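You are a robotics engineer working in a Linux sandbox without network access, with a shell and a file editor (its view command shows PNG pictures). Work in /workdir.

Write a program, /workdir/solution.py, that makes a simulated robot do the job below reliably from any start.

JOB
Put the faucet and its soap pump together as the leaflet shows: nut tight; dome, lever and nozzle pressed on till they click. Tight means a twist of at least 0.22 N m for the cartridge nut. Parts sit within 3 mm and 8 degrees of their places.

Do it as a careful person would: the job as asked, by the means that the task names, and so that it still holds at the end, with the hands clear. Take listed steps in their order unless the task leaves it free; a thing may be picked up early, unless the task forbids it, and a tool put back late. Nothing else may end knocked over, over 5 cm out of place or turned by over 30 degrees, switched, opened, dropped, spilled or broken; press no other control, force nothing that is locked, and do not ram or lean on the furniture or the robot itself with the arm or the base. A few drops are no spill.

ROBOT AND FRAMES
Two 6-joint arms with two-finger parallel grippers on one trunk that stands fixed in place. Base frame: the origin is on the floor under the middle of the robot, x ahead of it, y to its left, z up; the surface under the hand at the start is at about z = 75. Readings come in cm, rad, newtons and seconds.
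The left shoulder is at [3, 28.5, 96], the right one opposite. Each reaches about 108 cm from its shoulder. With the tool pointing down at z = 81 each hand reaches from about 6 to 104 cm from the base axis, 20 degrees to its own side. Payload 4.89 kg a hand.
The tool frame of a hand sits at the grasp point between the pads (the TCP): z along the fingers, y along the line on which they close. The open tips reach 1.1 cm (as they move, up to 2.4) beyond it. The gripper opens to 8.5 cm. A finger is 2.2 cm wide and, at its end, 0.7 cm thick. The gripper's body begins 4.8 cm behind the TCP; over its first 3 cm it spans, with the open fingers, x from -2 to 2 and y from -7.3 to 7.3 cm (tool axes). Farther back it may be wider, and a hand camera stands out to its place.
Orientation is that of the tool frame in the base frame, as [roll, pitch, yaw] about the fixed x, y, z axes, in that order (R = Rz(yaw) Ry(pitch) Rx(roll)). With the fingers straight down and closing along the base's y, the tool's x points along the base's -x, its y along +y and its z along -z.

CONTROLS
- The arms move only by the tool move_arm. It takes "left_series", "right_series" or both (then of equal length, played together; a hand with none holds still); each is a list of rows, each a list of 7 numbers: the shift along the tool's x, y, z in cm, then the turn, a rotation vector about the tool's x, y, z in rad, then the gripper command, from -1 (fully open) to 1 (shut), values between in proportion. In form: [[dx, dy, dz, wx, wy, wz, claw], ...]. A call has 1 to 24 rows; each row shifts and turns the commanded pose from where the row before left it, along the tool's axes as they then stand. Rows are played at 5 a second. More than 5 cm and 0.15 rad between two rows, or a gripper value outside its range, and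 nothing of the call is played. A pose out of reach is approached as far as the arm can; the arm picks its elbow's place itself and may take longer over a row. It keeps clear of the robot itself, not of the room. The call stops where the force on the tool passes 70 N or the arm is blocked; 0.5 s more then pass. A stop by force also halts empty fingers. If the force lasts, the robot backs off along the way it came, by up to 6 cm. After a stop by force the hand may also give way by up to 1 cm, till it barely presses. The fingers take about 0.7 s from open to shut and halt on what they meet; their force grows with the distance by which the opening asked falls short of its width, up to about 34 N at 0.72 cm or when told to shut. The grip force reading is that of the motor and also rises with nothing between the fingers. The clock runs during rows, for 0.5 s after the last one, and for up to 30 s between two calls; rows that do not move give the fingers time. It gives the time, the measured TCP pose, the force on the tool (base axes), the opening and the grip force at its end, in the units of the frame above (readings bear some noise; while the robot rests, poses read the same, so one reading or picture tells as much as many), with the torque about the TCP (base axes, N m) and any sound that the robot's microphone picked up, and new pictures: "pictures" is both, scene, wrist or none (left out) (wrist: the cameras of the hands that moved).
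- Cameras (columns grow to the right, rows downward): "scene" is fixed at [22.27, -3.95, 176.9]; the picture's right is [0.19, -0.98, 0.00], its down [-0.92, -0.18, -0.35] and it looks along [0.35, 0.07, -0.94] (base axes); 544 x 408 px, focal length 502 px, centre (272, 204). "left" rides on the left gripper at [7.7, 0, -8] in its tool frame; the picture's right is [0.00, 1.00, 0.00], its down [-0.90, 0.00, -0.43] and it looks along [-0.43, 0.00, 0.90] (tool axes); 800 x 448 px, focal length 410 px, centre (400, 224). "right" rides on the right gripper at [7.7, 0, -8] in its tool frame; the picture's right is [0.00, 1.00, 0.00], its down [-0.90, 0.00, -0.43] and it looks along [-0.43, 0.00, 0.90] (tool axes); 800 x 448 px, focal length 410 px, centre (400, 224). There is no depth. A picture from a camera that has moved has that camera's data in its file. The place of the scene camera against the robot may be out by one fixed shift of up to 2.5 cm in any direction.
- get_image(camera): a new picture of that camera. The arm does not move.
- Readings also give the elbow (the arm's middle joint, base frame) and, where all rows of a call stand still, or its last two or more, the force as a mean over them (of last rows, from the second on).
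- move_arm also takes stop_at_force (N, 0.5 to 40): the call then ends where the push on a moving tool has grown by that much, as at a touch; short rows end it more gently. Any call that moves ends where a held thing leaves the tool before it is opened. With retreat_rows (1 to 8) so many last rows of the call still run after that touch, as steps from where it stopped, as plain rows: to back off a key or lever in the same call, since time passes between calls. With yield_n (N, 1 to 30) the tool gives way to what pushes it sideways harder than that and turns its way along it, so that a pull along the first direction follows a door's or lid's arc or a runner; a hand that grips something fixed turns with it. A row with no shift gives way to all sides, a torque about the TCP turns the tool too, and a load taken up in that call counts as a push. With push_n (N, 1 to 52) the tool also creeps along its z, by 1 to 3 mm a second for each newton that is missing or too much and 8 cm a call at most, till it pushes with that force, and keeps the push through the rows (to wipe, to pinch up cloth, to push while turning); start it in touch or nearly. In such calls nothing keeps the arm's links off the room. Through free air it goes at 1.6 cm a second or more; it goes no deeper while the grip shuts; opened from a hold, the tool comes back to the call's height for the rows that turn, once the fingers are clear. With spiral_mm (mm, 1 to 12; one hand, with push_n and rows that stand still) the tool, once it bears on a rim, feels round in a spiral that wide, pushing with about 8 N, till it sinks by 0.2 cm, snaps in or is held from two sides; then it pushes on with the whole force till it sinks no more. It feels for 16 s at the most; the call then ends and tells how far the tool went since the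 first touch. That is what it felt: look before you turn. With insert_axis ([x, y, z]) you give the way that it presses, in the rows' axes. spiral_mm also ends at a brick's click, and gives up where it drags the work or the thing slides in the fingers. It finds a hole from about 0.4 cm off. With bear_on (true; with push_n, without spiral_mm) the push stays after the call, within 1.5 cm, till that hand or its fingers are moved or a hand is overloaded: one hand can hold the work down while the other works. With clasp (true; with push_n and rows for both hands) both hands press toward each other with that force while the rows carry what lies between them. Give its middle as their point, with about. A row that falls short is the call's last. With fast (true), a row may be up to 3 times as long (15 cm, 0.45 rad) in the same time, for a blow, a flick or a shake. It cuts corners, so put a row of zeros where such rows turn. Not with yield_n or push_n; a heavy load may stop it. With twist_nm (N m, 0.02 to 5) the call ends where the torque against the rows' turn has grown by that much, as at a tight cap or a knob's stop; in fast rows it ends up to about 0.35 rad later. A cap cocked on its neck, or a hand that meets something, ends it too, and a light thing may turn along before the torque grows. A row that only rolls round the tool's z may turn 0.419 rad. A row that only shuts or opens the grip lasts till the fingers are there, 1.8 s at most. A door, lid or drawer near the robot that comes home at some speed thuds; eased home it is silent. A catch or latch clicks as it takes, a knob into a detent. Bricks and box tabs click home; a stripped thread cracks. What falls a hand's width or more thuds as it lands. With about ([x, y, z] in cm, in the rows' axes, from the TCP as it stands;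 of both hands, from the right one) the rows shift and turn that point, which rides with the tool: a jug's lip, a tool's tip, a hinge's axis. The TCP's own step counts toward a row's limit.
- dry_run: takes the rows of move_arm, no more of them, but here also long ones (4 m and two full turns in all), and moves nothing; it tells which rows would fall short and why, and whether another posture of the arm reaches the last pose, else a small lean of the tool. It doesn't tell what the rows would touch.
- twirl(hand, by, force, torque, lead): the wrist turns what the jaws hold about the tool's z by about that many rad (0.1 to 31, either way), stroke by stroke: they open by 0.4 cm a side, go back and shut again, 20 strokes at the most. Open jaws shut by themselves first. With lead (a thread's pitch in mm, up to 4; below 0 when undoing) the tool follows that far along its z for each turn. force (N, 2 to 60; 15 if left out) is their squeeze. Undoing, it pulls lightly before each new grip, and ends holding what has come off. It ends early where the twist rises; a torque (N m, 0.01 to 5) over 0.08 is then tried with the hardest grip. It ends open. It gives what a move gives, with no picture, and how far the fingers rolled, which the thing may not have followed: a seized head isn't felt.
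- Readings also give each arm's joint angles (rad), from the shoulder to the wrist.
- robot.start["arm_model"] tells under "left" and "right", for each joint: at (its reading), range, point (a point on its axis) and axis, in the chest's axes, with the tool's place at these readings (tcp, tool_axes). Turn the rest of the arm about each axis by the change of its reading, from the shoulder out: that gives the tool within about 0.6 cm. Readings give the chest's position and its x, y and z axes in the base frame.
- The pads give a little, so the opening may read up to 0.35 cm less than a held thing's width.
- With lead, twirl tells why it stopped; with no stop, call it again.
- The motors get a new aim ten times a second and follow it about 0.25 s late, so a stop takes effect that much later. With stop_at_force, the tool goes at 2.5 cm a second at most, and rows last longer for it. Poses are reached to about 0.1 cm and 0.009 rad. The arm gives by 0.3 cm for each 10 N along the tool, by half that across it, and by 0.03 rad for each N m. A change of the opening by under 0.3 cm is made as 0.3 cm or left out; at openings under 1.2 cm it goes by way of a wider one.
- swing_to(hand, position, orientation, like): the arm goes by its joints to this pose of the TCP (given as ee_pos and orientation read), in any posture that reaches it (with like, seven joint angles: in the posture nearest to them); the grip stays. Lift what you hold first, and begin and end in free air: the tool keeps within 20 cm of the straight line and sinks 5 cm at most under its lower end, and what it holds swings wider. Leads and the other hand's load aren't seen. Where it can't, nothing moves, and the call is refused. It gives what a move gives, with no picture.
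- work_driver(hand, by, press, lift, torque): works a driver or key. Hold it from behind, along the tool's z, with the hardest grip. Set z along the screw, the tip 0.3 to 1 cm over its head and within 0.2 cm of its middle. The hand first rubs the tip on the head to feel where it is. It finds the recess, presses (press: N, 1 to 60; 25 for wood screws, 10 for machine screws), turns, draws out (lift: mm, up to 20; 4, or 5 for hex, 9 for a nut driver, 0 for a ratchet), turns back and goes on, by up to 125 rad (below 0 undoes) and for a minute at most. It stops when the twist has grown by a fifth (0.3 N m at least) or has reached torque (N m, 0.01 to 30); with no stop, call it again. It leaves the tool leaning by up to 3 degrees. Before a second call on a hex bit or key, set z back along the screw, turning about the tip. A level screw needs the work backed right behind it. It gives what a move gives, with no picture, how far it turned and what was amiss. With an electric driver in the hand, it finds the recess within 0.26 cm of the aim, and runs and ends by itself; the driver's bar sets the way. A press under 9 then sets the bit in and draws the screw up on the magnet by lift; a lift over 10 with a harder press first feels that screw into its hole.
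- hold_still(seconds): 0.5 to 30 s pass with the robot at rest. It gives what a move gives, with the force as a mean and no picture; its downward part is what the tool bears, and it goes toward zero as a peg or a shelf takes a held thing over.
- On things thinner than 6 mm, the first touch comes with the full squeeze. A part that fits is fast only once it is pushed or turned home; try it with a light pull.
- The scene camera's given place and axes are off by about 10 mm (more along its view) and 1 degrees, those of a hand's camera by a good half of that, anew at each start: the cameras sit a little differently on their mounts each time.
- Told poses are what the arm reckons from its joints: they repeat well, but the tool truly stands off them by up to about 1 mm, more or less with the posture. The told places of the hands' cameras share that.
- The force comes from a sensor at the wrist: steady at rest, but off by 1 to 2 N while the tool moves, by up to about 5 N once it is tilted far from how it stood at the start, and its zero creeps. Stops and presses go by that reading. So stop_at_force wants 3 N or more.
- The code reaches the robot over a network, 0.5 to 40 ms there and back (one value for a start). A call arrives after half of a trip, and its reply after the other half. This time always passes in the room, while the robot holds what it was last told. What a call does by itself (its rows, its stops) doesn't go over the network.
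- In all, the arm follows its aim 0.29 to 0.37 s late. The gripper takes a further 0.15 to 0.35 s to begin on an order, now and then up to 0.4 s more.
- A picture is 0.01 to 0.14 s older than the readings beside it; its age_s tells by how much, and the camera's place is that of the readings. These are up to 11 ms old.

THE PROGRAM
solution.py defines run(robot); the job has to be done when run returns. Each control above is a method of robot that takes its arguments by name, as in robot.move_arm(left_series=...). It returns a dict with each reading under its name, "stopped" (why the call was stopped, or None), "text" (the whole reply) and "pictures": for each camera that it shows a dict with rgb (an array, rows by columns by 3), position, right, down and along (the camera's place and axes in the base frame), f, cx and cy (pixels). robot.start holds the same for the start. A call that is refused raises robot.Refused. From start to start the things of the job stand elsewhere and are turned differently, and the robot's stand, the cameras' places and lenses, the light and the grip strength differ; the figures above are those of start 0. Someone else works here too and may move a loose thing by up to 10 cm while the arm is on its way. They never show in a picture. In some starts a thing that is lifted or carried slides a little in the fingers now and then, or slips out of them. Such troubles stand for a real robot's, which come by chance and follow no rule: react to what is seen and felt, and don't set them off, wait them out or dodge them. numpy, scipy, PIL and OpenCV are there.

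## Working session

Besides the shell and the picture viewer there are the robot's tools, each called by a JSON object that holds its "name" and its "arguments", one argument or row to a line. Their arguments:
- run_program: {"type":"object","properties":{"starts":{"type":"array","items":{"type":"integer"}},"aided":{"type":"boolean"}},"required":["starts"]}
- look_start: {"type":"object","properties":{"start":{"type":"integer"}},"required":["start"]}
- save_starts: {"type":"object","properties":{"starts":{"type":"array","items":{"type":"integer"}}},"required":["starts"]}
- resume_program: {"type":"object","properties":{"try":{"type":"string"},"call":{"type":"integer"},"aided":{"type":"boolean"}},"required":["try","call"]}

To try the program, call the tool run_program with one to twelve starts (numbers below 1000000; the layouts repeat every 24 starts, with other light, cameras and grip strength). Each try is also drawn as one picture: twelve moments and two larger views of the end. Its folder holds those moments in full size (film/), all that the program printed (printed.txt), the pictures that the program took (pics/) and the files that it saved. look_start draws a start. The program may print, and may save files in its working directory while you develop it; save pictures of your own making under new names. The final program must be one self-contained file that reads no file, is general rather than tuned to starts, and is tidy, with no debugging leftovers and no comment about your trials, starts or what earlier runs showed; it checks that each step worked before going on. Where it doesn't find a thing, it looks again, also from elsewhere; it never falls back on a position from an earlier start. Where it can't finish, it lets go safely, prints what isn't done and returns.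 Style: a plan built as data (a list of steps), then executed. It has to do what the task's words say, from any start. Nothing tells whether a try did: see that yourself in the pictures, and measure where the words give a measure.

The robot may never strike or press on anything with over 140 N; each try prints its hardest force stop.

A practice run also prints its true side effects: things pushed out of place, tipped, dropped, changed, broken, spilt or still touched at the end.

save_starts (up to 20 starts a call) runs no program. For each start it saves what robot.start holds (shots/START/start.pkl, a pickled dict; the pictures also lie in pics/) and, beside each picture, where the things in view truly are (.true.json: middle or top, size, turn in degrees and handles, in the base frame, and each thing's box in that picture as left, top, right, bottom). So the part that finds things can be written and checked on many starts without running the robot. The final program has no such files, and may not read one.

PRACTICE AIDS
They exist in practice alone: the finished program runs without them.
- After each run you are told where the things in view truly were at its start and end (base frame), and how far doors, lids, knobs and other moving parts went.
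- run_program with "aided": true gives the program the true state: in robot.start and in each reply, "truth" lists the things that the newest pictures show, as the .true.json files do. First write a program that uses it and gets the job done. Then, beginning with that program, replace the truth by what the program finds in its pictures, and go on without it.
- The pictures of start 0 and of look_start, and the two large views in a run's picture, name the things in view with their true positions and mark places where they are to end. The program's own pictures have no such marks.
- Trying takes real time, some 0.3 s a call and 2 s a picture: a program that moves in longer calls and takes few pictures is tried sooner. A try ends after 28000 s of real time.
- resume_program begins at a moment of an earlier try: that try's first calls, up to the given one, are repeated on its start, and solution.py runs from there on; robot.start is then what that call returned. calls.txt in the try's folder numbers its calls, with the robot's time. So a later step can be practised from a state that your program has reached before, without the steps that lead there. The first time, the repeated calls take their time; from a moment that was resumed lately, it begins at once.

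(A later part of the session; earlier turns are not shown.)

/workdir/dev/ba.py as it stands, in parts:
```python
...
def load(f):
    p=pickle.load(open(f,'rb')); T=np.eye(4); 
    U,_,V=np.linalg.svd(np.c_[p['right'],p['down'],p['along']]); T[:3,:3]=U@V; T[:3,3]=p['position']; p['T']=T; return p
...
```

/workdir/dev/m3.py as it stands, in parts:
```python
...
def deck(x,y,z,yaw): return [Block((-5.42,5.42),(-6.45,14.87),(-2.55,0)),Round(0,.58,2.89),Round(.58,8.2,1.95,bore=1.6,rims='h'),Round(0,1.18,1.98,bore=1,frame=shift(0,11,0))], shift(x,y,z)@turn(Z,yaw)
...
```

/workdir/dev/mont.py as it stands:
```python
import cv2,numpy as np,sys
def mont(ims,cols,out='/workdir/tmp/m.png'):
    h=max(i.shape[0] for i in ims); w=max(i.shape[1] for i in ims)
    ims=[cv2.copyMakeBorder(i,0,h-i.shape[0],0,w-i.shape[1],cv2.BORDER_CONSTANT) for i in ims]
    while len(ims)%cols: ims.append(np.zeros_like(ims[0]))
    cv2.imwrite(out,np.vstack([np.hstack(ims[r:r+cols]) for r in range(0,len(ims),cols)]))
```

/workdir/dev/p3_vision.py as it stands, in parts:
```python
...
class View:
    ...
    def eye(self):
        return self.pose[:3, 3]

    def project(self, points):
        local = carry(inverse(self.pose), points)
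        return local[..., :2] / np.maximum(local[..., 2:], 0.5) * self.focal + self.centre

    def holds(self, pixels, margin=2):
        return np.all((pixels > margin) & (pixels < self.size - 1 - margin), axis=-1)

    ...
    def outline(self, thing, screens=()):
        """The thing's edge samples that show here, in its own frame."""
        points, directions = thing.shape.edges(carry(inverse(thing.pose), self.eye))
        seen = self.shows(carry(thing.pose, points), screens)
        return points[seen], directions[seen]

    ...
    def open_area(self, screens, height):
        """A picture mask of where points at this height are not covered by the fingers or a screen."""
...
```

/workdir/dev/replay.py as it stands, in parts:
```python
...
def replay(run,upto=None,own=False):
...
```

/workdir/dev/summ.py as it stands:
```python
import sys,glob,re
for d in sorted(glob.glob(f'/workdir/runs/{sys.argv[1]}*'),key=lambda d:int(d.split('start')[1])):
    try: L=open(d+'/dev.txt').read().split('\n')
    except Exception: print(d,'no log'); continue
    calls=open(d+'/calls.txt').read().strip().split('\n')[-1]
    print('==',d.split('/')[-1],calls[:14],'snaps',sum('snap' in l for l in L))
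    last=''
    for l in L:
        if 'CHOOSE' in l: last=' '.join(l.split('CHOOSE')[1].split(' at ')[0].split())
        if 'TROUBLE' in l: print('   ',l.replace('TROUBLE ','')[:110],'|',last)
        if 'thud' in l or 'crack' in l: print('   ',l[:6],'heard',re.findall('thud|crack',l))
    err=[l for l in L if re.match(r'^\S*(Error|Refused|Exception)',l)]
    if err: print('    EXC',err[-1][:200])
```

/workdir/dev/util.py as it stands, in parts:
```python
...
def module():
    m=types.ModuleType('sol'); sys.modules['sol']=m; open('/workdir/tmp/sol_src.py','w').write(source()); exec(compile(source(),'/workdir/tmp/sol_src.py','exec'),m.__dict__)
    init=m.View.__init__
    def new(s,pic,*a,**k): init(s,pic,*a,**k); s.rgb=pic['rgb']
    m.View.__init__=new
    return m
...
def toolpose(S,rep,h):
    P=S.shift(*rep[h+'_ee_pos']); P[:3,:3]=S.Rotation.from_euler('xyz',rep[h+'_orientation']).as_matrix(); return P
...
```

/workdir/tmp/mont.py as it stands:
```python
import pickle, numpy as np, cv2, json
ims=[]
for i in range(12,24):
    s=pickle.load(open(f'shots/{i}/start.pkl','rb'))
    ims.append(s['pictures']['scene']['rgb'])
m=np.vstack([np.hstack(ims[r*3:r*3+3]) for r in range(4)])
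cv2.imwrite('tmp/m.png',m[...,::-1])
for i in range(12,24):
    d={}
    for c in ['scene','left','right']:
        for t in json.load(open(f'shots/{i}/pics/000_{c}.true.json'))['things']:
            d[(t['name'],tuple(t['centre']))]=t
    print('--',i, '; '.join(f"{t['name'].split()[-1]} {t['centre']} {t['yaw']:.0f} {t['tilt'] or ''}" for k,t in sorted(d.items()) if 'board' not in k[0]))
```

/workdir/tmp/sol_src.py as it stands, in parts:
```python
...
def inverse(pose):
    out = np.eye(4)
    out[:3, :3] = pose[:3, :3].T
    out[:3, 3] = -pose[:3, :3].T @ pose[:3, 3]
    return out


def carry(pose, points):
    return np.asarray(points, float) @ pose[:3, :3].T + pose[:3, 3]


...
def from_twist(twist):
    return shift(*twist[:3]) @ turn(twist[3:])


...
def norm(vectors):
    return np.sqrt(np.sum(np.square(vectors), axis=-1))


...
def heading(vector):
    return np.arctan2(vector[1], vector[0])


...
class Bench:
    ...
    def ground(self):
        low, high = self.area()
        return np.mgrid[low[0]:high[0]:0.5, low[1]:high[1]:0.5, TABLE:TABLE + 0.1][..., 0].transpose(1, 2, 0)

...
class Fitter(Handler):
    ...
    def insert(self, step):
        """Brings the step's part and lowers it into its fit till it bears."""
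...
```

{"name": "run_program", "arguments": {
  "starts": [48,49,50,51,52,53,54,55,56,57,58,59]
}}

```text
start 48: the program ran to its end; ended at 718 s after 277 calls; force stops 0; side effects: none; picture: runs/028_start48/film.png
truly, at the start (base frame, cm): bearing ring middle [49.0, -3.9, 75.4], turned -63.0 degrees; bearing ring middle [51.8, -35.0, 75.4], turned -160.0 degrees; swivel spout middle [67.5, 8.0, 78.3], turned -107.0 degrees; faucet cartridge middle [82.8, -29.0, 78.2], turned 67.0 degrees; soap pump middle [48.2, 22.6, 77.9], turned 20.0 degrees; cartridge nut middle [58.3, -7.4, 75.9], turned -45.0 degrees; dome cover middle [60.1, -20.3, 76.3], turned -117.0 degrees; faucet lever middle [74.2, -35.7, 76.9], turned -142.0 degrees; pump nozzle middle [51.8, 3.9, 76.2], turned 97.0 degrees; spout rest middle [65.7, 11.9, 77.5], turned -87.0 degrees; pump block middle [72.0, 25.5, 76.0], turned -90.0 degrees
truly, at the end (base frame, cm): bearing ring middle [66.4, -1.5, 88.7], turned -92.0 degrees; bearing ring middle [66.5, -1.5, 83.2], turned -128.0 degrees; swivel spout middle [59.1, -1.5, 87.6], turned -90.0 degrees; soap pump middle [66.5, -12.5, 83.1], turned 9.0 degrees; dome cover middle [66.5, -1.5, 90.4], turned -117.0 degrees; faucet lever middle [63.4, -1.5, 94.0], turned -90.0 degrees; pump nozzle middle [64.3, -12.6, 85.8], turned -89.0 degrees; oak kick board middle [63.0, -54.9, 80.4], turned -180.0 degrees; kick board clip middle [55.8, -45.5, 75.7], turned -90.0 degrees; board rest middle [63.0, -54.2, 76.3], turned 180.0 degrees; kick board clip middle [68.8, -45.5, 75.7], turned -90.0 degrees
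The faucet and its soap pump are assembled.

start 49: the program ran to its end; ended at 723 s after 272 calls; force stops 0; side effects: none; picture: runs/028_start49/film.png
truly, at the start (base frame, cm): bearing ring middle [37.7, -14.4, 75.4], turned 147.0 degrees; bearing ring middle [38.0, -36.0, 75.4], turned -5.0 degrees; swivel spout middle [43.7, 23.7, 78.6], turned -86.0 degrees; faucet cartridge middle [63.9, -9.7, 78.2], turned 45.0 degrees; soap pump middle [70.1, 8.2, 77.9], turned -24.0 degrees; cartridge nut middle [45.0, 1.4, 75.9], turned 40.0 degrees; dome cover middle [51.1, -19.8, 76.3], turned -112.0 degrees; faucet lever middle [72.5, -29.1, 76.9], turned -142.0 degrees; pump nozzle middle [47.8, 33.2, 76.2], turned 12.0 degrees; pump block middle [62.0, 30.5, 76.0], turned -90.0 degrees; spout rest middle [56.0, 20.5, 77.5], turned -90.0 degrees; kick board clip middle [58.8, -40.5, 75.7], turned -90.0 degrees; kick board clip middle [45.8, -40.5, 75.7], turned -90.0 degrees; oak kick board middle [53.0, -49.9, 80.4], turned -180.0 degrees; faucet leaflet middle [82.9, 0.0, 88.3], turned -90.0 degrees
truly, at the end (base frame, cm): bearing ring middle [56.5, 3.5, 88.7], turned 177.0 degrees; bearing ring middle [56.5, 3.5, 83.2], turned 30.0 degrees; swivel spout middle [49.1, 3.5, 87.6], turned -90.0 degrees; soap pump middle [56.5, -7.5, 83.1], turned -31.0 degrees; dome cover middle [56.5, 3.5, 90.4], turned -90.0 degrees; faucet lever middle [53.4, 3.4, 94.0], turned -89.0 degrees; pump nozzle middle [54.2, -7.4, 85.8], turned -92.0 degrees; oak kick board middle [53.0, -49.9, 80.4], turned -180.0 degrees; board rest middle [53.0, -49.2, 76.3], turned 180.0 degrees; kick board clip middle [45.8, -40.5, 75.7], turned -90.0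 degrees; kick board clip middle [58.8, -40.5, 75.7], turned -90.0 degrees; pump block middle [62.0, 30.5, 76.0], turned -90.0 degrees; cabinet floor panel middle [53.0, -70.5, 76.9], turned -90.0 degrees; spout rest middle [56.0, 20.5, 77.5], turned -90.0 degrees
The faucet and its soap pump are assembled.

start 50: the program ran to its end; ended at 864 s after 322 calls; force stops 0; side effects: none; picture: runs/028_start50/film.png
truly, at the start (base frame, cm): bearing ring middle [82.4, 7.3, 75.4], turned 26.0 degrees; bearing ring middle [93.3, 24.4, 75.4], turned -3.0 degrees; swivel spout middle [86.9, 5.4, 77.9], turned 139.0 degrees; faucet cartridge middle [77.6, 29.6, 78.2], turned 85.0 degrees; soap pump middle [65.7, 0.2, 77.9], turned -133.0 degrees; cartridge nut middle [85.5, 28.8, 75.9], turned 57.0 degrees; dome cover middle [63.7, 23.5, 76.3], turned -22.0 degrees; faucet lever middle [73.8, 38.4, 76.9], turned 108.0 degrees; pump nozzle middle [80.4, -21.0, 76.2], turned 160.0 degrees; pump block middle [68.0, -20.5, 76.0], turned 90.0 degrees; spout rest middle [74.0, -10.5, 77.5], turned 90.0 degrees; faucet leaflet middle [45.2, 0.0, 88.3], turned 91.0 degrees; kick board clip middle [71.2, 50.5, 75.7], turned 90.0 degrees; oak kick board middle [77.0, 59.9, 80.4], turned 0.0 degrees
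truly, at the end (base frame, cm): bearing ring middle [73.5, 6.5, 83.2], turned -5.0 degrees; swivel spout middle [80.9, 6.4, 87.6], turned 89.0 degrees; soap pump middle [73.5, 17.5, 83.1], turned -107.0 degrees; dome cover middle [73.5, 6.5, 90.4], turned -73.0 degrees; faucet lever middle [76.6, 6.5, 94.0], turned 90.0 degrees; pump nozzle middle [75.8, 17.5, 85.8], turned 90.0 degrees; kick board clip middle [71.2, 50.5, 75.7], turned 90.0 degrees; oak kick board middle [77.0, 59.9, 80.4], turned 0.0 degrees; plinth leaflet middle [46.1, 80.5, 88.3], turned 90.0 degrees
The faucet and its soap pump are assembled.

start 51: the program ran to its end; ended at 675 s after 251 calls; force stops 0; side effects: none; picture: runs/028_start51/film.png
truly, at the start (base frame, cm): bearing ring middle [58.8, -30.5, 75.4], turned 115.0 degrees; bearing ring middle [59.0, -43.2, 75.4], turned 165.0 degrees; swivel spout middle [52.9, 10.3, 77.9], turned -70.0 degrees; faucet cartridge middle [76.5, -44.1, 78.2], turned -138.0 degrees; soap pump middle [75.2, -18.5, 77.9], turned -25.0 degrees; cartridge nut middle [67.0, -44.5, 75.9], turned 85.0 degrees; dome cover middle [53.5, -19.1, 76.3], turned 105.0 degrees; faucet lever middle [86.5, -48.2, 76.9], turned 28.0 degrees; pump nozzle middle [76.5, -8.8, 76.2], turned 173.0 degrees; spout rest middle [66.0, 0.5, 77.5], turned -90.0 degrees; pump block middle [72.0, 10.5, 76.0], turned -90.0 degrees
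truly, at the end (base frame, cm): bearing ring middle [66.5, -16.5, 88.7], turned 115.0 degrees; bearing ring middle [66.5, -16.5, 83.2], turned -164.0 degrees; swivel spout middle [59.1, -16.5, 87.6], turned -90.0 degrees; faucet cartridge middle [66.3, -16.5, 90.2], turned -90.0 degrees; soap pump middle [66.5, -27.5, 83.1], turned -33.0 degrees; cartridge nut middle [66.5, -16.5, 90.1], turned 102.0 degrees; dome cover middle [66.5, -16.5, 90.4], turned 105.0 degrees; faucet lever middle [63.4, -16.5, 94.0], turned -90.0 degrees; pump nozzle middle [64.2, -27.5, 85.8], turned -89.0 degrees; kick board clip middle [55.8, -60.5, 75.7], turned -90.0 degrees; oak kick board middle [63.0, -69.9, 80.4], turned -180.0 degrees; kick board clip middle [68.8, -60.5, 75.7], turned -90.0 degrees; board rest middle [63.0, -69.2, 76.3], turned 180.0 degrees
The faucet and its soap pump are assembled.

start 52: the program ran to its end; ended at 736 s after 267 calls; force stops 0; side effects: tap spout on the floor; picture: runs/028_start52/film.png
truly, at the start (base frame, cm): bearing ring middle [42.5, -6.0, 75.4], turned 70.0 degrees; bearing ring middle [79.4, -40.5, 75.4], turned 85.0 degrees; swivel spout middle [43.7, 2.5, 76.9], turned 134.0 degrees; faucet cartridge middle [44.0, -34.1, 78.2], turned -148.0 degrees; soap pump middle [72.6, 27.3, 77.9], turned 166.0 degrees; cartridge nut middle [47.8, -24.3, 75.9], turned -63.0 degrees; dome cover middle [64.2, -28.3, 76.3], turned -96.0 degrees; faucet lever middle [80.6, -28.5, 76.9], turned 69.0 degrees; pump nozzle middle [52.1, 26.3, 76.2], turned 58.0 degrees; pump block middle [62.0, 25.5, 76.0], turned -90.0 degrees; spout rest middle [56.0, 15.5, 77.5], turned -90.0 degrees; kick board clip middle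 [58.8, -45.5, 75.7], turned -90.0 degrees; oak kick board middle [53.0, -54.9, 80.4], turned -180.0 degrees; kick board clip middle [45.8, -45.5, 75.7], turned -90.0 degrees; faucet leaflet middle [83.4, 0.9, 88.3], turned -87.0 degrees
truly, at the end (base frame, cm): bearing ring middle [42.4, -6.1, 75.4], turned 71.0 degrees; bearing ring middle [56.5, -1.5, 83.2], turned 120.0 degrees; swivel spout middle [17.9, 51.1, 1.9], turned -34.0 degrees; faucet cartridge middle [44.0, -34.1, 78.2], turned -148.0 degrees; soap pump middle [72.6, 27.3, 77.9], turned 166.0 degrees; cartridge nut middle [47.8, -24.3, 75.9], turned -63.0 degrees; dome cover middle [64.2, -28.3, 76.3], turned -96.0 degrees; faucet lever middle [80.6, -28.5, 76.9], turned 69.0 degrees; pump nozzle middle [52.1, 26.3, 76.2], turned 58.0 degrees; oak kick board middle [53.0, -54.9, 80.4], turned -180.0 degrees; kick board clip middle [45.8, -45.5, 75.7], turned -90.0 degrees; kick board clip middle [58.8, -45.5, 75.7], turned -90.0 degrees; board rest middle [53.0, -54.2, 76.3], turned 180.0 degrees; pump block middle [62.0, 25.5, 76.0], turned -90.0 degrees
Stopped because the left arm did not get through: it fell short. Not done: spout over the body; upper bearing ring over the body; cartridge into the body, key in the slot; cartridge nut screwed tight; dome pressed on; lever pressed on; soap pump into its flange; nozzle pressed on; nozzle facing front; spout facing front.

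start 53: the program ran to its end; ended at 774 s after 286 calls; force stops 0; side effects: none; picture: runs/028_start53/film.png
truly, at the start (base frame, cm): bearing ring middle [50.7, -3.9, 75.4], turned -140.0 degrees; bearing ring middle [42.3, 11.9, 75.4], turned 104.0 degrees; swivel spout middle [73.1, 10.9, 77.9], turned -174.0 degrees; faucet cartridge middle [52.2, 5.4, 78.2], turned 1.0 degrees; soap pump middle [48.0, 37.4, 77.9], turned -179.0 degrees; cartridge nut middle [86.9, -32.2, 75.9], turned 74.0 degrees; dome cover middle [52.0, -19.3, 76.3], turned 168.0 degrees; faucet lever middle [65.2, -19.3, 76.9], turned -86.0 degrees; pump nozzle middle [49.0, 16.1, 76.2], turned 169.0 degrees; spout rest middle [61.0, 25.5, 77.5], turned -90.0 degrees; pump block middle [67.0, 35.5, 76.0], turned -90.0 degrees; kick board clip middle [50.8, -35.5, 75.7], turned -90.0 degrees; kick board clip middle [63.8, -35.5, 75.7], turned -90.0 degrees; oak kick board middle [58.0, -44.9, 80.4], turned -180.0 degrees
truly, at the end (base frame, cm): bearing ring middle [61.5, 8.5, 88.7], turned -141.0 degrees; bearing ring middle [61.5, 8.5, 83.2], turned 105.0 degrees; swivel spout middle [54.1, 8.5, 87.6], turned -90.0 degrees; soap pump middle [61.5, -2.5, 83.1], turned -173.0 degrees; dome cover middle [61.5, 8.5, 90.4], turned -160.0 degrees; faucet lever middle [58.4, 8.5, 94.0], turned -90.0 degrees; pump nozzle middle [59.2, -2.6, 85.8], turned -86.0 degrees; oak kick board middle [58.0, -44.9, 80.4], turned -180.0 degrees; board rest middle [58.0, -44.2, 76.3], turned 180.0 degrees; kick board clip middle [50.8, -35.5, 75.7], turned -90.0 degrees; kick board clip middle [63.8, -35.5, 75.7], turned -90.0 degrees; pump block middle [67.0, 35.5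, 76.0], turned -90.0 degrees; cabinet floor panel middle [58.0, -65.5, 76.9], turned -90.0 degrees; spout rest middle [61.0, 25.5, 77.5], turned -90.0 degrees
The faucet and its soap pump are assembled.

start 54: the program ran to its end; ended at 640 s after 240 calls; force stops 0; side effects: none; picture: runs/028_start54/film.png
truly, at the start (base frame, cm): bearing ring middle [65.9, -22.8, 75.4], turned 99.0 degrees; bearing ring middle [80.7, -17.3, 75.4], turned 159.0 degrees; swivel spout middle [70.0, 21.1, 80.4], turned -86.0 degrees; faucet cartridge middle [56.8, 10.6, 78.2], turned -34.0 degrees; soap pump middle [65.3, 12.2, 77.9], turned 142.0 degrees; cartridge nut middle [56.8, -10.7, 75.9], turned 0.0 degrees; dome cover middle [85.1, -38.3, 76.3], turned -117.0 degrees; faucet lever middle [80.6, -26.5, 76.9], turned -105.0 degrees; pump nozzle middle [81.0, -2.7, 76.2], turned -173.0 degrees; kick board clip middle [60.8, -40.5, 75.7], turned -90.0 degrees; oak kick board middle [68.0, -49.8, 80.4], turned -180.0 degrees; kick board clip middle [73.8, -40.5, 75.7], turned -90.0 degrees; board rest middle [68.0, -49.2, 76.3], turned -180.0 degrees; spout rest middle [70.3, 21.1, 77.5], turned -86.0 degrees
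truly, at the end (base frame, cm): bearing ring middle [71.5, 3.5, 83.2], turned 127.0 degrees; bearing ring middle [71.5, 3.5, 88.7], turned -172.0 degrees; swivel spout middle [64.1, 3.5, 87.6], turned -90.0 degrees; soap pump middle [71.5, -7.5, 83.1], turned 166.0 degrees; dome cover middle [71.5, 3.5, 90.4], turned -86.0 degrees; faucet lever middle [68.4, 3.6, 94.0], turned -90.0 degrees; pump nozzle middle [69.2, -7.5, 85.8], turned -90.0 degrees; oak kick board middle [68.0, -49.8, 80.4], turned -180.0 degrees; kick board clip middle [60.8, -40.5, 75.7], turned -90.0 degrees; board rest middle [68.0, -49.2, 76.3], turned -180.0 degrees; kick board clip middle [73.8, -40.5, 75.7], turned -90.0 degrees
The faucet and its soap pump are assembled.

start 55: the program ran to its end; ended at 856 s after 313 calls; force stops 0; side effects: none; picture: runs/028_start55/film.png
truly, at the start (base frame, cm): bearing ring middle [62.0, -2.1, 75.4], turned 142.0 degrees; bearing ring middle [64.1, -25.0, 75.4], turned -138.0 degrees; swivel spout middle [63.0, 1.0, 77.9], turned 7.0 degrees; faucet cartridge middle [54.7, -21.2, 78.2], turned 11.0 degrees; soap pump middle [66.6, 32.9, 77.9], turned -111.0 degrees; cartridge nut middle [79.2, -16.5, 75.9], turned -73.0 degrees; dome cover middle [83.3, 5.8, 76.3], turned 121.0 degrees; faucet lever middle [89.2, -28.4, 76.9], turned -35.0 degrees; pump nozzle middle [53.0, 15.4, 76.2], turned -12.0 degrees; spout rest middle [71.0, 20.5, 77.5], turned -90.0 degrees; pump block middle [77.0, 30.5, 76.0], turned -90.0 degrees
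truly, at the end (base frame, cm): bearing ring middle [71.5, 3.5, 88.7], turned 115.0 degrees; bearing ring middle [71.5, 3.5, 83.2], turned -109.0 degrees; swivel spout middle [64.1, 3.5, 87.6], turned -90.0 degrees; soap pump middle [71.5, -7.4, 83.1], turned -123.0 degrees; dome cover middle [71.5, 3.5, 90.4], turned 121.0 degrees; faucet lever middle [68.3, 3.6, 94.0], turned -91.0 degrees; pump nozzle middle [69.2, -7.3, 85.8], turned -93.0 degrees; oak kick board middle [68.0, -49.9, 80.4], turned -180.0 degrees; kick board clip middle [60.8, -40.5, 75.7], turned -90.0 degrees; board rest middle [68.0, -49.2, 76.3], turned 180.0 degrees; kick board clip middle [73.8, -40.5, 75.7], turned -90.0 degrees
The faucet and its soap pump are assembled.

start 56: the program ran to its end; ended at 692 s after 277 calls; force stops 1, the hardest at 70 N; side effects: none; picture: runs/028_start56/film.png
truly, at the start (base frame, cm): bearing ring middle [52.2, -29.6, 75.4], turned -142.0 degrees; bearing ring middle [55.8, -19.5, 75.4], turned -141.0 degrees; swivel spout middle [54.2, 2.7, 77.9], turned -162.0 degrees; faucet cartridge middle [46.9, -7.0, 78.2], turned -33.0 degrees; soap pump middle [75.7, -3.9, 77.9], turned 20.0 degrees; cartridge nut middle [74.7, -22.9, 75.9], turned 67.0 degrees; dome cover middle [62.3, -32.3, 76.3], turned 56.0 degrees; faucet lever middle [51.0, -44.6, 76.9], turned 61.0 degrees; pump nozzle middle [46.7, 3.5, 76.2], turned -136.0 degrees; kick board clip middle [55.9, -55.5, 75.7], turned -90.0 degrees; oak kick board middle [63.0, -64.9, 80.4], turned -180.0 degrees; spout rest middle [66.8, 6.7, 77.5], turned -92.0 degrees; kick board clip middle [68.9, -55.5, 75.7], turned -90.0 degrees
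truly, at the end (base frame, cm): swivel spout middle [59.1, -11.4, 87.6], turned -91.0 degrees; soap pump middle [66.5, -22.4, 83.1], turned 40.0 degrees; cartridge nut middle [66.5, -11.5, 90.1], turned -2.0 degrees; dome cover middle [66.5, -11.5, 90.4], turned 58.0 degrees; faucet lever middle [63.4, -11.5, 94.0], turned -90.0 degrees; pump nozzle middle [64.3, -22.5, 85.8], turned -88.0 degrees; kick board clip middle [55.9, -55.5, 75.7], turned -90.0 degrees; oak kick board middle [63.0, -64.9, 80.4], turned -180.0 degrees; kick board clip middle [68.9, -55.5, 75.7], turned -90.0 degrees; board rest middle [63.0, -64.2, 76.3], turned -180.0 degrees
The faucet and its soap pump are assembled.

start 57: the program ran to its end; ended at 899 s after 338 calls; force stops 0; side effects: none; picture: runs/028_start57/film.png
truly, at the start (base frame, cm): bearing ring middle [63.3, 5.8, 75.4], turned 120.0 degrees; bearing ring middle [81.8, 7.3, 75.4], turned 48.0 degrees; swivel spout middle [81.8, -15.5, 78.6], turned 123.0 degrees; faucet cartridge middle [95.2, -3.8, 78.2], turned -18.0 degrees; soap pump middle [79.3, -30.2, 77.9], turned -136.0 degrees; cartridge nut middle [81.7, 33.1, 75.9], turned -120.0 degrees; dome cover middle [63.6, 29.1, 76.3], turned -66.0 degrees; faucet lever middle [75.1, 20.7, 76.9], turned 80.0 degrees; pump nozzle middle [65.6, -9.0, 76.2], turned 59.0 degrees; pump block middle [68.0, -30.5, 76.0], turned 90.0 degrees; faucet leaflet middle [45.3, -1.6, 88.3], turned 90.0 degrees; spout rest middle [74.4, -20.6, 77.5], turned 95.0 degrees
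truly, at the end (base frame, cm): bearing ring middle [73.4, -3.5, 83.2], turned 120.0 degrees; swivel spout middle [80.9, -3.6, 87.6], turned 89.0 degrees; soap pump middle [73.5, 7.6, 83.1], turned -85.0 degrees; dome cover middle [73.5, -3.5, 90.4], turned -91.0 degrees; faucet lever middle [76.6, -3.3, 94.0], turned 94.0 degrees; pump nozzle middle [75.8, 7.6, 85.8], turned 90.0 degrees; plinth leaflet middle [46.1, 70.5, 88.3], turned 90.0 degrees; oak kick board middle [77.0, 49.9, 80.4], turned 0.0 degrees; kick board clip middle [71.2, 40.5, 75.7], turned 90.0 degrees; pump block middle [68.0, -30.5, 76.0], turned 90.0 degrees; board rest middle [77.0, 49.2, 76.3], turned 0.0 degrees
The faucet and its soap pump are assembled.

start 58: the program ran to its end; ended at 797 s after 297 calls; force stops 0; side effects: none; picture: runs/028_start58/film.png
truly, at the start (base frame, cm): bearing ring middle [46.0, -9.1, 75.4], turned -55.0 degrees; bearing ring middle [94.0, -33.2, 75.4], turned 48.0 degrees; swivel spout middle [58.7, 3.6, 78.3], turned 165.0 degrees; faucet cartridge middle [73.3, -20.3, 78.2], turned 87.0 degrees; soap pump middle [76.9, 11.0, 77.9], turned -51.0 degrees; cartridge nut middle [54.3, -29.2, 75.9], turned -68.0 degrees; dome cover middle [56.5, -19.1, 76.3], turned 93.0 degrees; faucet lever middle [72.0, -30.6, 76.9], turned 90.0 degrees; pump nozzle middle [52.1, 20.2, 76.2], turned 150.0 degrees; pump block middle [72.0, 20.5, 76.0], turned -90.0 degrees; spout rest middle [58.4, 5.6, 77.5], turned -58.0 degrees; faucet leaflet middle [95.0, -0.5, 88.3], turned -92.0 degrees
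truly, at the end (base frame, cm): bearing ring middle [66.5, -6.5, 83.2], turned -56.0 degrees; bearing ring middle [66.5, -6.5, 88.7], turned 82.0 degrees; swivel spout middle [59.1, -6.4, 87.6], turned -90.0 degrees; soap pump middle [66.5, -17.5, 83.1], turned -30.0 degrees; dome cover middle [66.5, -6.5, 90.4], turned 96.0 degrees; faucet lever middle [63.4, -6.5, 94.0], turned -90.0 degrees; pump nozzle middle [64.2, -17.5, 85.8], turned -88.0 degrees; oak kick board middle [63.0, -59.9, 80.4], turned -180.0 degrees; kick board clip middle [55.8, -50.5, 75.7], turned -90.0 degrees; board rest middle [63.0, -59.2, 76.3], turned 180.0 degrees; kick board clip middle [68.8, -50.5, 75.7], turned -90.0 degrees
The faucet and its soap pump are assembled.

start 59: the program ran to its end; ended at 729 s after 262 calls; force stops 0; side effects: none; picture: runs/028_start59/film.png
truly, at the start (base frame, cm): bearing ring middle [44.2, 4.3, 75.4], turned -88.0 degrees; bearing ring middle [49.3, -18.0, 75.4], turned 45.0 degrees; swivel spout middle [52.0, 21.1, 78.6], turned 91.0 degrees; faucet cartridge middle [36.8, -16.2, 78.2], turned -58.0 degrees; soap pump middle [68.3, 34.4, 77.9], turned 40.0 degrees; cartridge nut middle [64.0, -17.1, 75.9], turned 115.0 degrees; dome cover middle [59.6, -26.9, 76.3], turned -148.0 degrees; faucet lever middle [46.6, -4.8, 76.9], turned 104.0 degrees; pump nozzle middle [41.8, 29.1, 76.2], turned -168.0 degrees; pump block middle [62.0, 30.5, 76.0], turned -90.0 degrees; spout rest middle [47.2, 18.7, 77.5], turned -95.0 degrees; faucet leaflet middle [83.3, 1.7, 88.3], turned -92.0 degrees; kick board clip middle [58.8, -40.5, 75.7], turned -90.0 degrees; kick board clip middle [45.8, -40.5, 75.7], turned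 -90.0 degrees
truly, at the end (base frame, cm): bearing ring middle [56.5, 3.5, 83.2], turned -88.0 degrees; bearing ring middle [56.4, 3.5, 88.7], turned 46.0 degrees; swivel spout middle [49.1, 3.5, 87.6], turned -90.0 degrees; soap pump middle [56.5, -7.6, 83.1], turned 24.0 degrees; dome cover middle [56.5, 3.5, 90.4], turned -120.0 degrees; faucet lever middle [53.4, 3.6, 94.0], turned -90.0 degrees; pump nozzle middle [54.2, -7.7, 85.8], turned -87.0 degrees; oak kick board middle [53.0, -49.9, 80.4], turned -180.0 degrees; board rest middle [53.0, -49.2, 76.3], turned 180.0 degrees; kick board clip middle [45.8, -40.5, 75.7], turned -90.0 degrees; kick board clip middle [58.8, -40.5, 75.7], turned -90.0 degrees; pump block middle [62.0, 30.5, 76.0], turned -90.0 degrees; cabinet floor panel middle [53.0, -70.5, 76.9], turned -90.0 degrees; spout rest middle [47.2, 18.7, 77.5], turned -95.0 degrees
The faucet and its soap pump are assembled.
```

```bash
cd /workdir && python dev/summ.py 028
```

```text
== 028_start48 277 717.9 s mo snaps 3
    [67] the cartridge nut is no longer between the fingers | cartridge nut right cost 4.0
== 028_start49 272 722.6 s mo snaps 3
== 028_start50 322 864.1 s mo snaps 3
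    [197] the dome is no longer between the fingers | dome left cost 3.0
== 028_start51 251 675.2 s mo snaps 3
== 028_start52 267 736.0 s mo snaps 0
    [79] m heard ['thud']
    [86] the spout is not where it was put down | spout left cost 11.7
    [205] the left arm did not get through: it fell short | spout left cost 11.7
    [211] the left arm did not get through: it fell short | spout left cost 11.7
    [217] the left arm did not get through: it fell short | spout left cost 11.7
    [223] the left arm did not get through: it fell short | spout left cost 11.7
    [229] the left arm did not get through: it fell short | spout left cost 11.7
    [235] the left arm did not get through: it fell short | spout left cost 11.7
    [241] the left arm did not get through: it fell short | spout left cost 11.7
    [247] the left arm did not get through: it fell short | spout left cost 11.7
    [253] the left arm did not get through: it fell short | spout left cost 11.7
    [259] the left arm did not get through: it fell short | spout left cost 11.7
    [265] the left arm did not get through: it fell short | spout left cost 11.7
== 028_start53 286 773.5 s mo snaps 3
    [72] the part slipped out of the fingers | cartridge left cost 4.6
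    [75] the part slipped out of the fingers | cartridge left cost 4.6
    [203] the lever is not where it was | lever right cost 3.0
== 028_start54 240 640.3 s mo snaps 3
== 028_start55 313 855.7 s mo snaps 3
    [142] the cartridge is not where it was | cartridge right cost 3.6
== 028_start56 277 692.3 s mo snaps 3
    [122] the part slipped out of the fingers | cartridge nut right cost 6.7
    [192] the part slipped out of the fingers | lever right cost 3.4
== 028_start57 338 899.4 s mo snaps 3
    [125] the cartridge is not where it was | cartridge left cost 4.7
    [165] the part slipped out of the fingers | cartridge nut left cost 3.5
    [219] the part slipped out of the fingers | dome left cost 3.1
== 028_start58 297 797.0 s mo snaps 3
== 028_start59 262 728.6 s mo snaps 3
```

```bash
cd /workdir && grep -v "  fit" runs/028_start52/dev.txt | cut -c1-220 | sed -n 10,32p; echo; grep -v "  fit" runs/028_start56/dev.txt | grep -n -B7 -A6 "70 N\|passed\|backed" | cut -c1-260 | head -40
```

```text
[60] move_arm r 1 {} pos [56.5, -1.49, 85.95] F [0.0, 0.7, -0.3] w 5.96 0.1 
[62] STEP make room for the spout 0
[62] CHOOSE bearing ring right cost 4.8 at [42.52 -6.01 75.02] open 1.4 grip 0 slant 15.0 goal [57. -2. 88.] 0.0 spin -120.0 slide [0. 0.] cpu 2.5
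[62] STEP spout over the body 0
[62] CHOOSE spout left cost 11.7 at [45.68 -5.62 77.62] open 1.4 grip 2 slant 26.0 goal [46. 32. 76.] 30.0 spin -15.0 slide [0. 0.] cpu 4.3
[68] move_arm l 13 {'stop_at_force': 5.0} pos [43.73, 4.47, 79.72] F [-0.3, 0.0, -0.1] w 3.32 0.0 
[69] move_arm l 5 {'stop_at_force': 5.0} pos [43.49, 3.92, 78.48] F [-0.3, 0.3, -0.1] w 3.32 0.1 
[71] move_arm l 1 {} pos [43.49, 3.92, 78.49] F [-0.2, -0.3, 0.2] w 2.08 24.5 
[77] move_arm l 6 {'stop_at_force': 3.5} pos [40.56, 24.76, 80.49] F [0.4, -2.3, -4.7] w 2.08 24.9 stopped in row 6 (left hand): touch
[78] move_arm l 1 {} pos [40.56, 24.76, 80.5] F [0.6, -2.3, -3.0] w 3.04 0.0 
[79] move_arm l 6 {} pos [43.77, 21.61, 85.81] F [0.3, -1.8, -2.6] w 3.04 0.1 heard: thud
[86] EXAMINE spout at [40.43 26.49 78.89] -> 0.15 [35.65 31.37 85.05] lean 78.0 cpu 23
[86] TROUBLE the spout is not where it was put down
[97] EXAMINE spout at [48.86 32.21 78.33] -> 0.23 [44.76 35.91 84.82] lean 91.0 cpu 24
[104] EXAMINE spout at [32.16  4.31 77.92] -> 0.18 [30.12  9.71 84.5 ] lean 110.0 cpu 26
[111] EXAMINE spout at [55.4  32.24 78.25] -> 0.28 [52.83 35.94 84.71] lean 91.0 cpu 19
[150] EXAMINE spout at [24.66 30.49 77.98] -> 0.22 [20.94 27.39 84.54] lean 98.0 cpu 17
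[157] EXAMINE spout at [75.08 -8.99 77.94] -> 0.26 [ 76.94 -10.    84.19] lean 76.0 cpu 20
[164] EXAMINE spout at [74.4   1.32 77.85] -> 0.27 [73.17  0.36 84.92] lean 92.0 cpu 19
[200] move_arm l 18 {} pos [25.25, -36.52, 94.14] F [0.2, -0.5, -0.9] w 3.04 0.1 left hand out of reach, approached as far as the arm can: row 10 (row 10: the arm would meet the other arm; short by 0.3 cm and 0.07 rad)
[201] move_arm l 10 {} pos [25.24, -36.43, 94.17] F [0.2, -1.1, -1.2] w 3.04 0.0 left hand out of reach, approached as far as the arm can: row 2 (row 2: the arm would meet the other arm; short by 0.3 cm and 0.07 rad)
[202] move_arm l 10 {} pos [25.3, -36.45, 94.14] F [0.1, -1.0, -1.0] w 3.04 0.0 left hand out of reach, approached as far as the arm can: row 2 (row 2: the arm would meet the other arm; short by 0.3 cm and 0.07 rad)
[203] move_arm l 10 {} pos [25.27, -36.45, 94.09] F [0.3, -1.0, -1.0] w 3.04 0.0 left hand out of reach, approached as far as the arm can: row 2 (row 2: the arm would meet the other arm; short by 0.3 cm and 0.07 rad)

71-[179] move_arm r 12 {'push_n': 22, 'insert_axis': [-0.02999550020249566, 0.011587177750118563, 0.9994828699279388]} pos [66.5, -11.49, 91.33] F [-2.4, -1.5, 21.2] w 5.51 29.7 heard: snap
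72-[180] move_arm r 1 {} pos [66.49, -11.49, 91.33] F [0.9, 0.4, 1.8] w 6.45 0.1 
73-[183] STEP lever pressed on 0
74-[183] CHOOSE lever right cost 3.4 at [ 48.23 -43.25  74.86] open 1.4 grip 0 slant 0.0 goal [ 67. -12.  92.] 0.0 spin -30.0 slide [0. 0.] cpu 0.2
75-[187] move_arm r 13 {'stop_at_force': 5.0} pos [48.2, -43.13, 79.15] F [0.5, 0.7, 1.6] w 5.24 0.0 
76-[188] move_arm r 5 {'stop_at_force': 5.0} pos [48.28, -43.07, 77.68] F [0.2, 0.4, 1.9] w 5.24 0.0 
77-[190] move_arm r 1 {} pos [48.27, -43.07, 77.68] F [0.2, 1.0, 1.9] w 3.75 29.8 
78:[192] move_arm r 24 {} pos [53.54, -34.16, 80.1] F [0.0, -0.2, 1.0] w 0.0 23.2 stops so far: 1, the hardest at 70 N / stopped in row 11 (right hand): the force on the tool passed its limit at 70 N (the readings are from after the stop); the commanded pose i
79-[192] TROUBLE the part slipped out of the fingers
80:[193] move_arm r 1 {} pos [53.53, -34.19, 80.11] F [-0.3, -0.1, 0.7] w 0.0 22.9 stops so far: 1, the hardest at 70 N
81:[194] move_arm r 1 {} pos [53.54, -34.19, 80.11] F [-0.1, 0.0, 0.7] w 0.0 22.7 stops so far: 1, the hardest at 70 N
82:[195] move_arm r 24 {} pos [46.09, -36.93, 103.53] F [-0.1, 1.1, 1.3] w 0.0 23.0 stops so far: 1, the hardest at 70 N
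83:[196] move_arm r 7 {} pos [44.58, -37.7, 107.44] F [0.4, 1.2, 1.4] w 0.0 22.6 stops so far: 1, the hardest at 70 N
84:[198] move_arm r 9 {} pos [62.54, -37.71, 107.42] F [-0.8, 0.5, 1.3] w 0.0 23.0 stops so far: 1, the hardest at 70 N
85:[200] move_arm r 8 {} pos [55.02, -33.48, 93.02] F [0.4, 0.4, 1.7] w 0.0 22.9 stops so far: 1, the hardest at 70 N
86:[202] move_arm r 18 {} pos [57.11, -38.15, 93.51] F [0.1, 1.0, 2.1] w 0.0 22.9 stops so far: 1, the hardest at 70 N
87:[204] move_arm r 18 {} pos [55.78, -43.11, 92.99] F [0.6, 0.4, 1.3] w 0.0 22.7 stops so far: 1, the hardest at 70 N
88-[205] EXAMINE lever at [ 55.28 -38.29  76.82] -> 0.64 [ 55.33 -38.21  76.92] lean 1.0 cpu 3
89-[205] CHOOSE lever right cost 3.0 at [ 54.48 -35.25  74.99] open 1.4 grip 0 slant 1.0 goal [ 67. -12.  92.] 0.0 spin 0.0 slide [0. 0.] cpu 0.2
90:[206] move_arm r 1 {} pos [55.78, -43.1, 92.98] F [0.4, 0.4, 1.0] w 5.21 0.0 stops so far: 1, the hardest at 70 N
91:[207] move_arm r 7 {} pos [54.32, -35.37, 84.77] F [-0.6, 0.9, 1.4] w 5.21 0.1 stops so far: 1, the hardest at 70 N
92:[209] move_arm r 2 {} pos [54.37, -35.25, 84.16] F [0.5, 0.4, 1.3] w 5.21 0.1 stops so far: 1, the hardest at 70 N
93:[210] move_arm r 12 {'stop_at_force': 5.0} pos [54.45, -35.25, 79.25] F [0.3, 0.6, 2.4] w 5.21 0.0 stops so far: 1, the hardest at 70 N
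94:[211] move_arm r 5 {'stop_at_force': 5.0} pos [54.48, -35.25, 77.8] F [-0.3, 0.6, 1.2] w 5.21 0.0 stops so far: 1, the hardest at 70 N
95:[213] move_arm r 1 {} pos [54.48, -35.25, 77.8] F [0.2, 0.5, 1.6] w 3.75 30.1 stops so far: 1, the hardest at 70 N
96:[214] move_arm r 6 {} pos [54.52, -35.23, 79.81] F [0.2, 0.5, -0.3] w 3.75 30.1 stops so far: 1, the hardest at 70 N
97:[215] move_arm r 24 {} pos [62.84, -18.5, 92.47] F [0.4, 0.6, 0.1] w 3.75 29.8 stops so far: 1, the hardest at 70 N
98:[216] move_arm r 12 {} pos [66.6, -11.59, 97.42] F [0.1, 0.5, 0.4] w 3.75 29.9 stops so far: 1, the hardest at 70 N
99:[218] move_arm r 2 {} pos [66.38, -11.5, 97.52] F [0.7, 0.6, 0.4] w 3.75 30.3 stops so far: 1, the hardest at 70 N
100:[219] move_arm r 3 {'stop_at_force': 5.0} pos [66.48, -11.53, 96.64] F [0.3, 1.1, 0.8] w 3.75 29.6 stops so far: 1, the hardest at 70 N
101:[220] move_arm r 6 {'stop_at_force': 5.0} pos [66.51, -11.51, 94.94] F [-0.2, 0.7, 2.7] w 3.75 30.0 stops so far: 1, the hardest at 70 N / stopped in row 6 (right hand): touch
102:[221] move_arm r 12 {'push_n': 22, 'insert_axis': [-0.013999542671148514, -0.003592293787762168, 0.9998955486601296]} pos [66.51, -11.46, 94.81] F [-4.5, -0.6, 20.7] w 3.75 29.6 heard: snap / stops so far: 1, the hardest at 70 N
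103:[222] move_arm r 1 {} pos [66.51, -11.46, 94.81] F [-0.5, 0.7, 2.0] w 4.64 0.0 stops so far: 1, the hardest at 70 N
104:[223] move_arm r 6 {} pos [66.54, -11.55, 100.87] F [0.3, 0.2, 1.2] w 4.67 0.1 stops so far: 1, the hardest at 70 N
105:[224] move_arm r 3 {} pos [66.6, -11.44, 101.76] F [0.5, 0.6, 1.5] w 4.64 0.0 stops so far: 1, the hardest at 70 N
106-[225] STEP soap pump into its flange 0
107-[225] CHOOSE soap pump right cost 3.1 at [75.75 -3.83 74.88] open 1.4 grip 0 slant 0.0 goal [ 67. -23.  80.] 0.0 spin 165.0 slide [0. 0.] cpu 0.4
108:[226] move_arm r 12 {} pos [75.81, -3.8, 87.53] F [-0.3, 0.4, 2.1] w 3.97 0.1 stops so far: 1, the hardest at 70 N
109:[228] move_arm r 2 {} pos [75.76, -3.94, 87.08] F [0.4, 0.4, 2.1] w 3.97 0.0 stops so far: 1, the hardest at 70 N
110:[229] move_arm r 13 {'stop_at_force': 5.0} pos [75.68, -3.99, 81.99] F [0.1, 0.1, 2.0] w 3.97 0.1 stops so far: 1, the hardest at 70 N
```

```bash
cd /workdir && python dev/show.py 028_start52 $(python - <<'E'
import pickle
f=pickle.load(open('/workdir/runs/028_start52/fits.pkl','rb'))
print(*sorted({x['call'] for x in f if 63<=x['call']<=86})[:4])
E
)
```

```text
(no output)
```

View /workdir/tmp/m.png

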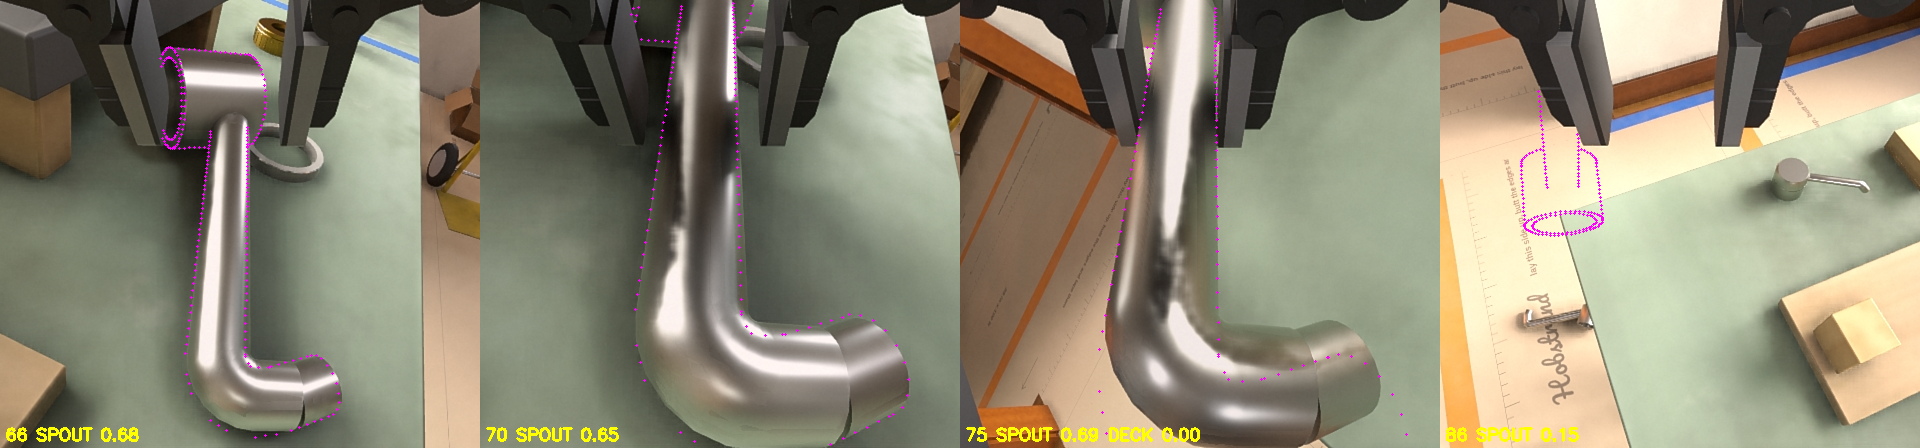

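```bash
cd /workdir && cat dev/t23.py | head -30; python - <<'E'
import sys; sys.path.insert(0,'dev')
from util import *
S=module()
log=pickle.load(open('runs/028_start56/log.pkl','rb'))
P=toolpose(S,log[191][2],'right')
for i,row in enumerate(log[192][1]['right_series'][:14]):
    P=P@S.from_twist(np.array(row[:6])); print(i+1,P[:3,3],np.degrees(S.heading(P[:3,0])).round(),end=' | ')
print(); print(log[192][2]['stopped'][:300], log[192][2].get('heard'), log[192][2]['time_s']-log[191][2]['time_s'])
E
grep -n "^\[7[3-6]\]" runs/028_start52/dev.txt | sort -k4,4nr | head -4 | cut -c1-200
```

```text
from replay import *
for run,truth in zip(sys.argv[1::2],sys.argv[2::2]):
    S,f,fr,views=replay(run,45)
    c,=f.bench.of_kind(S.cartridge); print(run,'truth',np.degrees(S.wrap(np.radians(float(truth)-90))).round(),'found',np.degrees(S.heading(c.pose[:3,0])).round(),round(c.score,2),len(f.bench.loose),'min score',round(min(t.score for t in f.bench.loose),2))
1 [ 48.26 -43.05  79.68] -59.0 | 2 [ 48.89 -41.97  79.68] -64.0 | 3 [ 49.52 -40.88  79.68] -69.0 | 4 [ 50.15 -39.8   79.68] -74.0 | 5 [ 50.78 -38.71  79.68] -80.0 | 6 [ 51.42 -37.63  79.68] -85.0 | 7 [ 52.05 -36.54  79.68] -90.0 | 8 [ 52.68 -35.46  79.68] -95.0 | 9 [ 53.31 -34.37  79.68] -100.0 | 10 [ 53.94 -33.29  79.68] -106.0 | 11 [ 54.57 -32.2   79.68] -111.0 | 12 [ 55.2  -31.12  79.68] -116.0 | 13 [ 55.83 -30.03  79.68] -121.0 | 14 [ 56.47 -28.95  79.68] -127.0 | 
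stopped in row 11 (right hand): the force on the tool passed its limit at 70 N (the readings are from after the stop); the commanded pose is now the measured one None 2.8000000000000114
104:[75]   fit SPOUT 0.69 moved [-0.02 -0.06  0.02] [-0.1  0.1  0.1] in deck [ 11.02 -32.8   -3.81]
43:[75]   fit SPOUT 0.67 moved [ 0.   -0.02 -0.17] [ 0.1 -0.7 -0.8] in deck [ 10.97 -32.75  -3.8 ]
30:[75]   fit SPOUT 0.65 moved [ 0.08 -0.07 -0.23] [-0.8 -1.6  1.2] in deck [ 11.11 -33.8   -5.  ]
75:[75]   fit SPOUT 0.65 moved [ 0.08 -0.07 -0.23] [-0.8 -1.6  1.2] in deck [ 11.11 -33.8   -5.  ]
```

```bash
cd /workdir && cat dev/replay.py && cat > dev/t26.py <<'E'
from replay import *
ims=[]
for run in sys.argv[1:]:
    n=int([l for l in open(f'/workdir/runs/{run}/dev.txt') if 'STEP lower' in l][0][1:].split(']')[0])
    S,f,fr,views=replay(run,n+1)
    b=f.bench; print(run,'outline',b.outline.round().tolist(),'in deck',S.carry(S.inverse(b.deck.pose),np.c_[b.outline,np.zeros(4)])[:,:2].round().tolist())
    g=b.ground(); im=np.zeros((*g.shape[:2],3)); w=np.zeros(g.shape[:2])
    for v in f.views:
        px=v.project(g).astype(np.float32); ok=v.holds(px)&(cv2.remap(v.open_area([],75),px,None,0)>0); k=ok*((v.eye[2]-75)/S.norm(v.eye-g))**12
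        im+=cv2.remap(np.ascontiguousarray(v.rgb[...,::-1]),px,None,1)*k[...,None]; w+=k
    im=cv2.resize((im/(w[...,None]+1e-9)).astype(np.uint8),None,fx=3,fy=3); o=g[0,0,:2]
    cv2.polylines(im,[((b.outline-o)*6)[:,::-1].astype(np.int32)],True,(0,0,255),1)
    ims.append(im[::-1,::-1][:420,:588].copy())
mont(ims,len(ims))
E
python dev/t26.py 028_start52 028_start56 028_start57
```

```text
"""Replays a logged run against the current source (or the run's own) and returns the fitter at the end."""
from util import *
import traceback
class End(BaseException): pass
class Fake:
    class Refused(Exception): pass
    def __init__(s,log,upto=None,loud=True): s.log=log; s.i=0; s.start=unpack(log[0][2]); s.upto=upto or len(log)-1; s.loud=loud
    def __getattr__(s,name):
        def call(**k):
            s.i+=1
            if s.i>s.upto: raise End()
            n,kk,r=s.log[s.i]
            if n!=name or any(('series' in a) and (a not in kk) for a in k): print('diverged at',s.i,n,name); raise End()
            return unpack(r)
        return call
def replay(run,upto=None,own=False):
    d=glob.glob(f'/workdir/runs/{run}')[0]
    if own:
        import util; src=open(d+'/solution.py').read().split('# ---- development wrapper')[0]; util.source=lambda: src
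    S=module(); log=pickle.load(open(d+'/log.pkl','rb')); robot=Fake(log,upto); box={}
    init=S.Fitter.__init__
    def new(s,*a): init(s,*a); box['f']=s
    S.Fitter.__init__=new
    vinit=S.View.__init__
    def vnew(s,*a,**k): vinit(s,*a,**k); s.call=robot.i; box.setdefault('views',{})[robot.i]=s
    S.View.__init__=vnew
    tb=None
    try: S.run(robot)
    except End: tb=sys.exc_info()[2]
    except Exception: traceback.print_exc(limit=-3); tb=sys.exc_info()[2]
    frames={}
    while tb: frames[tb.tb_frame.f_code.co_name]=tb.tb_frame.f_locals; tb=tb.tb_next
    return S,box['f'],frames,box.get('views')
028_start52 outline [[27.0, 38.0], [29.0, -58.0], [93.0, -57.0], [91.0, 39.0]] in deck [[30.0, -39.0], [28.0, 57.0], [-37.0, 56.0], [-35.0, -40.0]]
028_start56 outline [[42.0, -67.0], [102.0, -67.0], [102.0, 22.0], [42.0, 22.0]] in deck [[24.0, 56.0], [-36.0, 56.0], [-36.0, -34.0], [24.0, -34.0]]
028_start57 outline [[37.0, -37.0], [97.0, -37.0], [97.0, 53.0], [37.0, 53.0]] in deck [[-36.0, -33.0], [24.0, -33.0], [24.0, 56.0], [-36.0, 56.0]]
```

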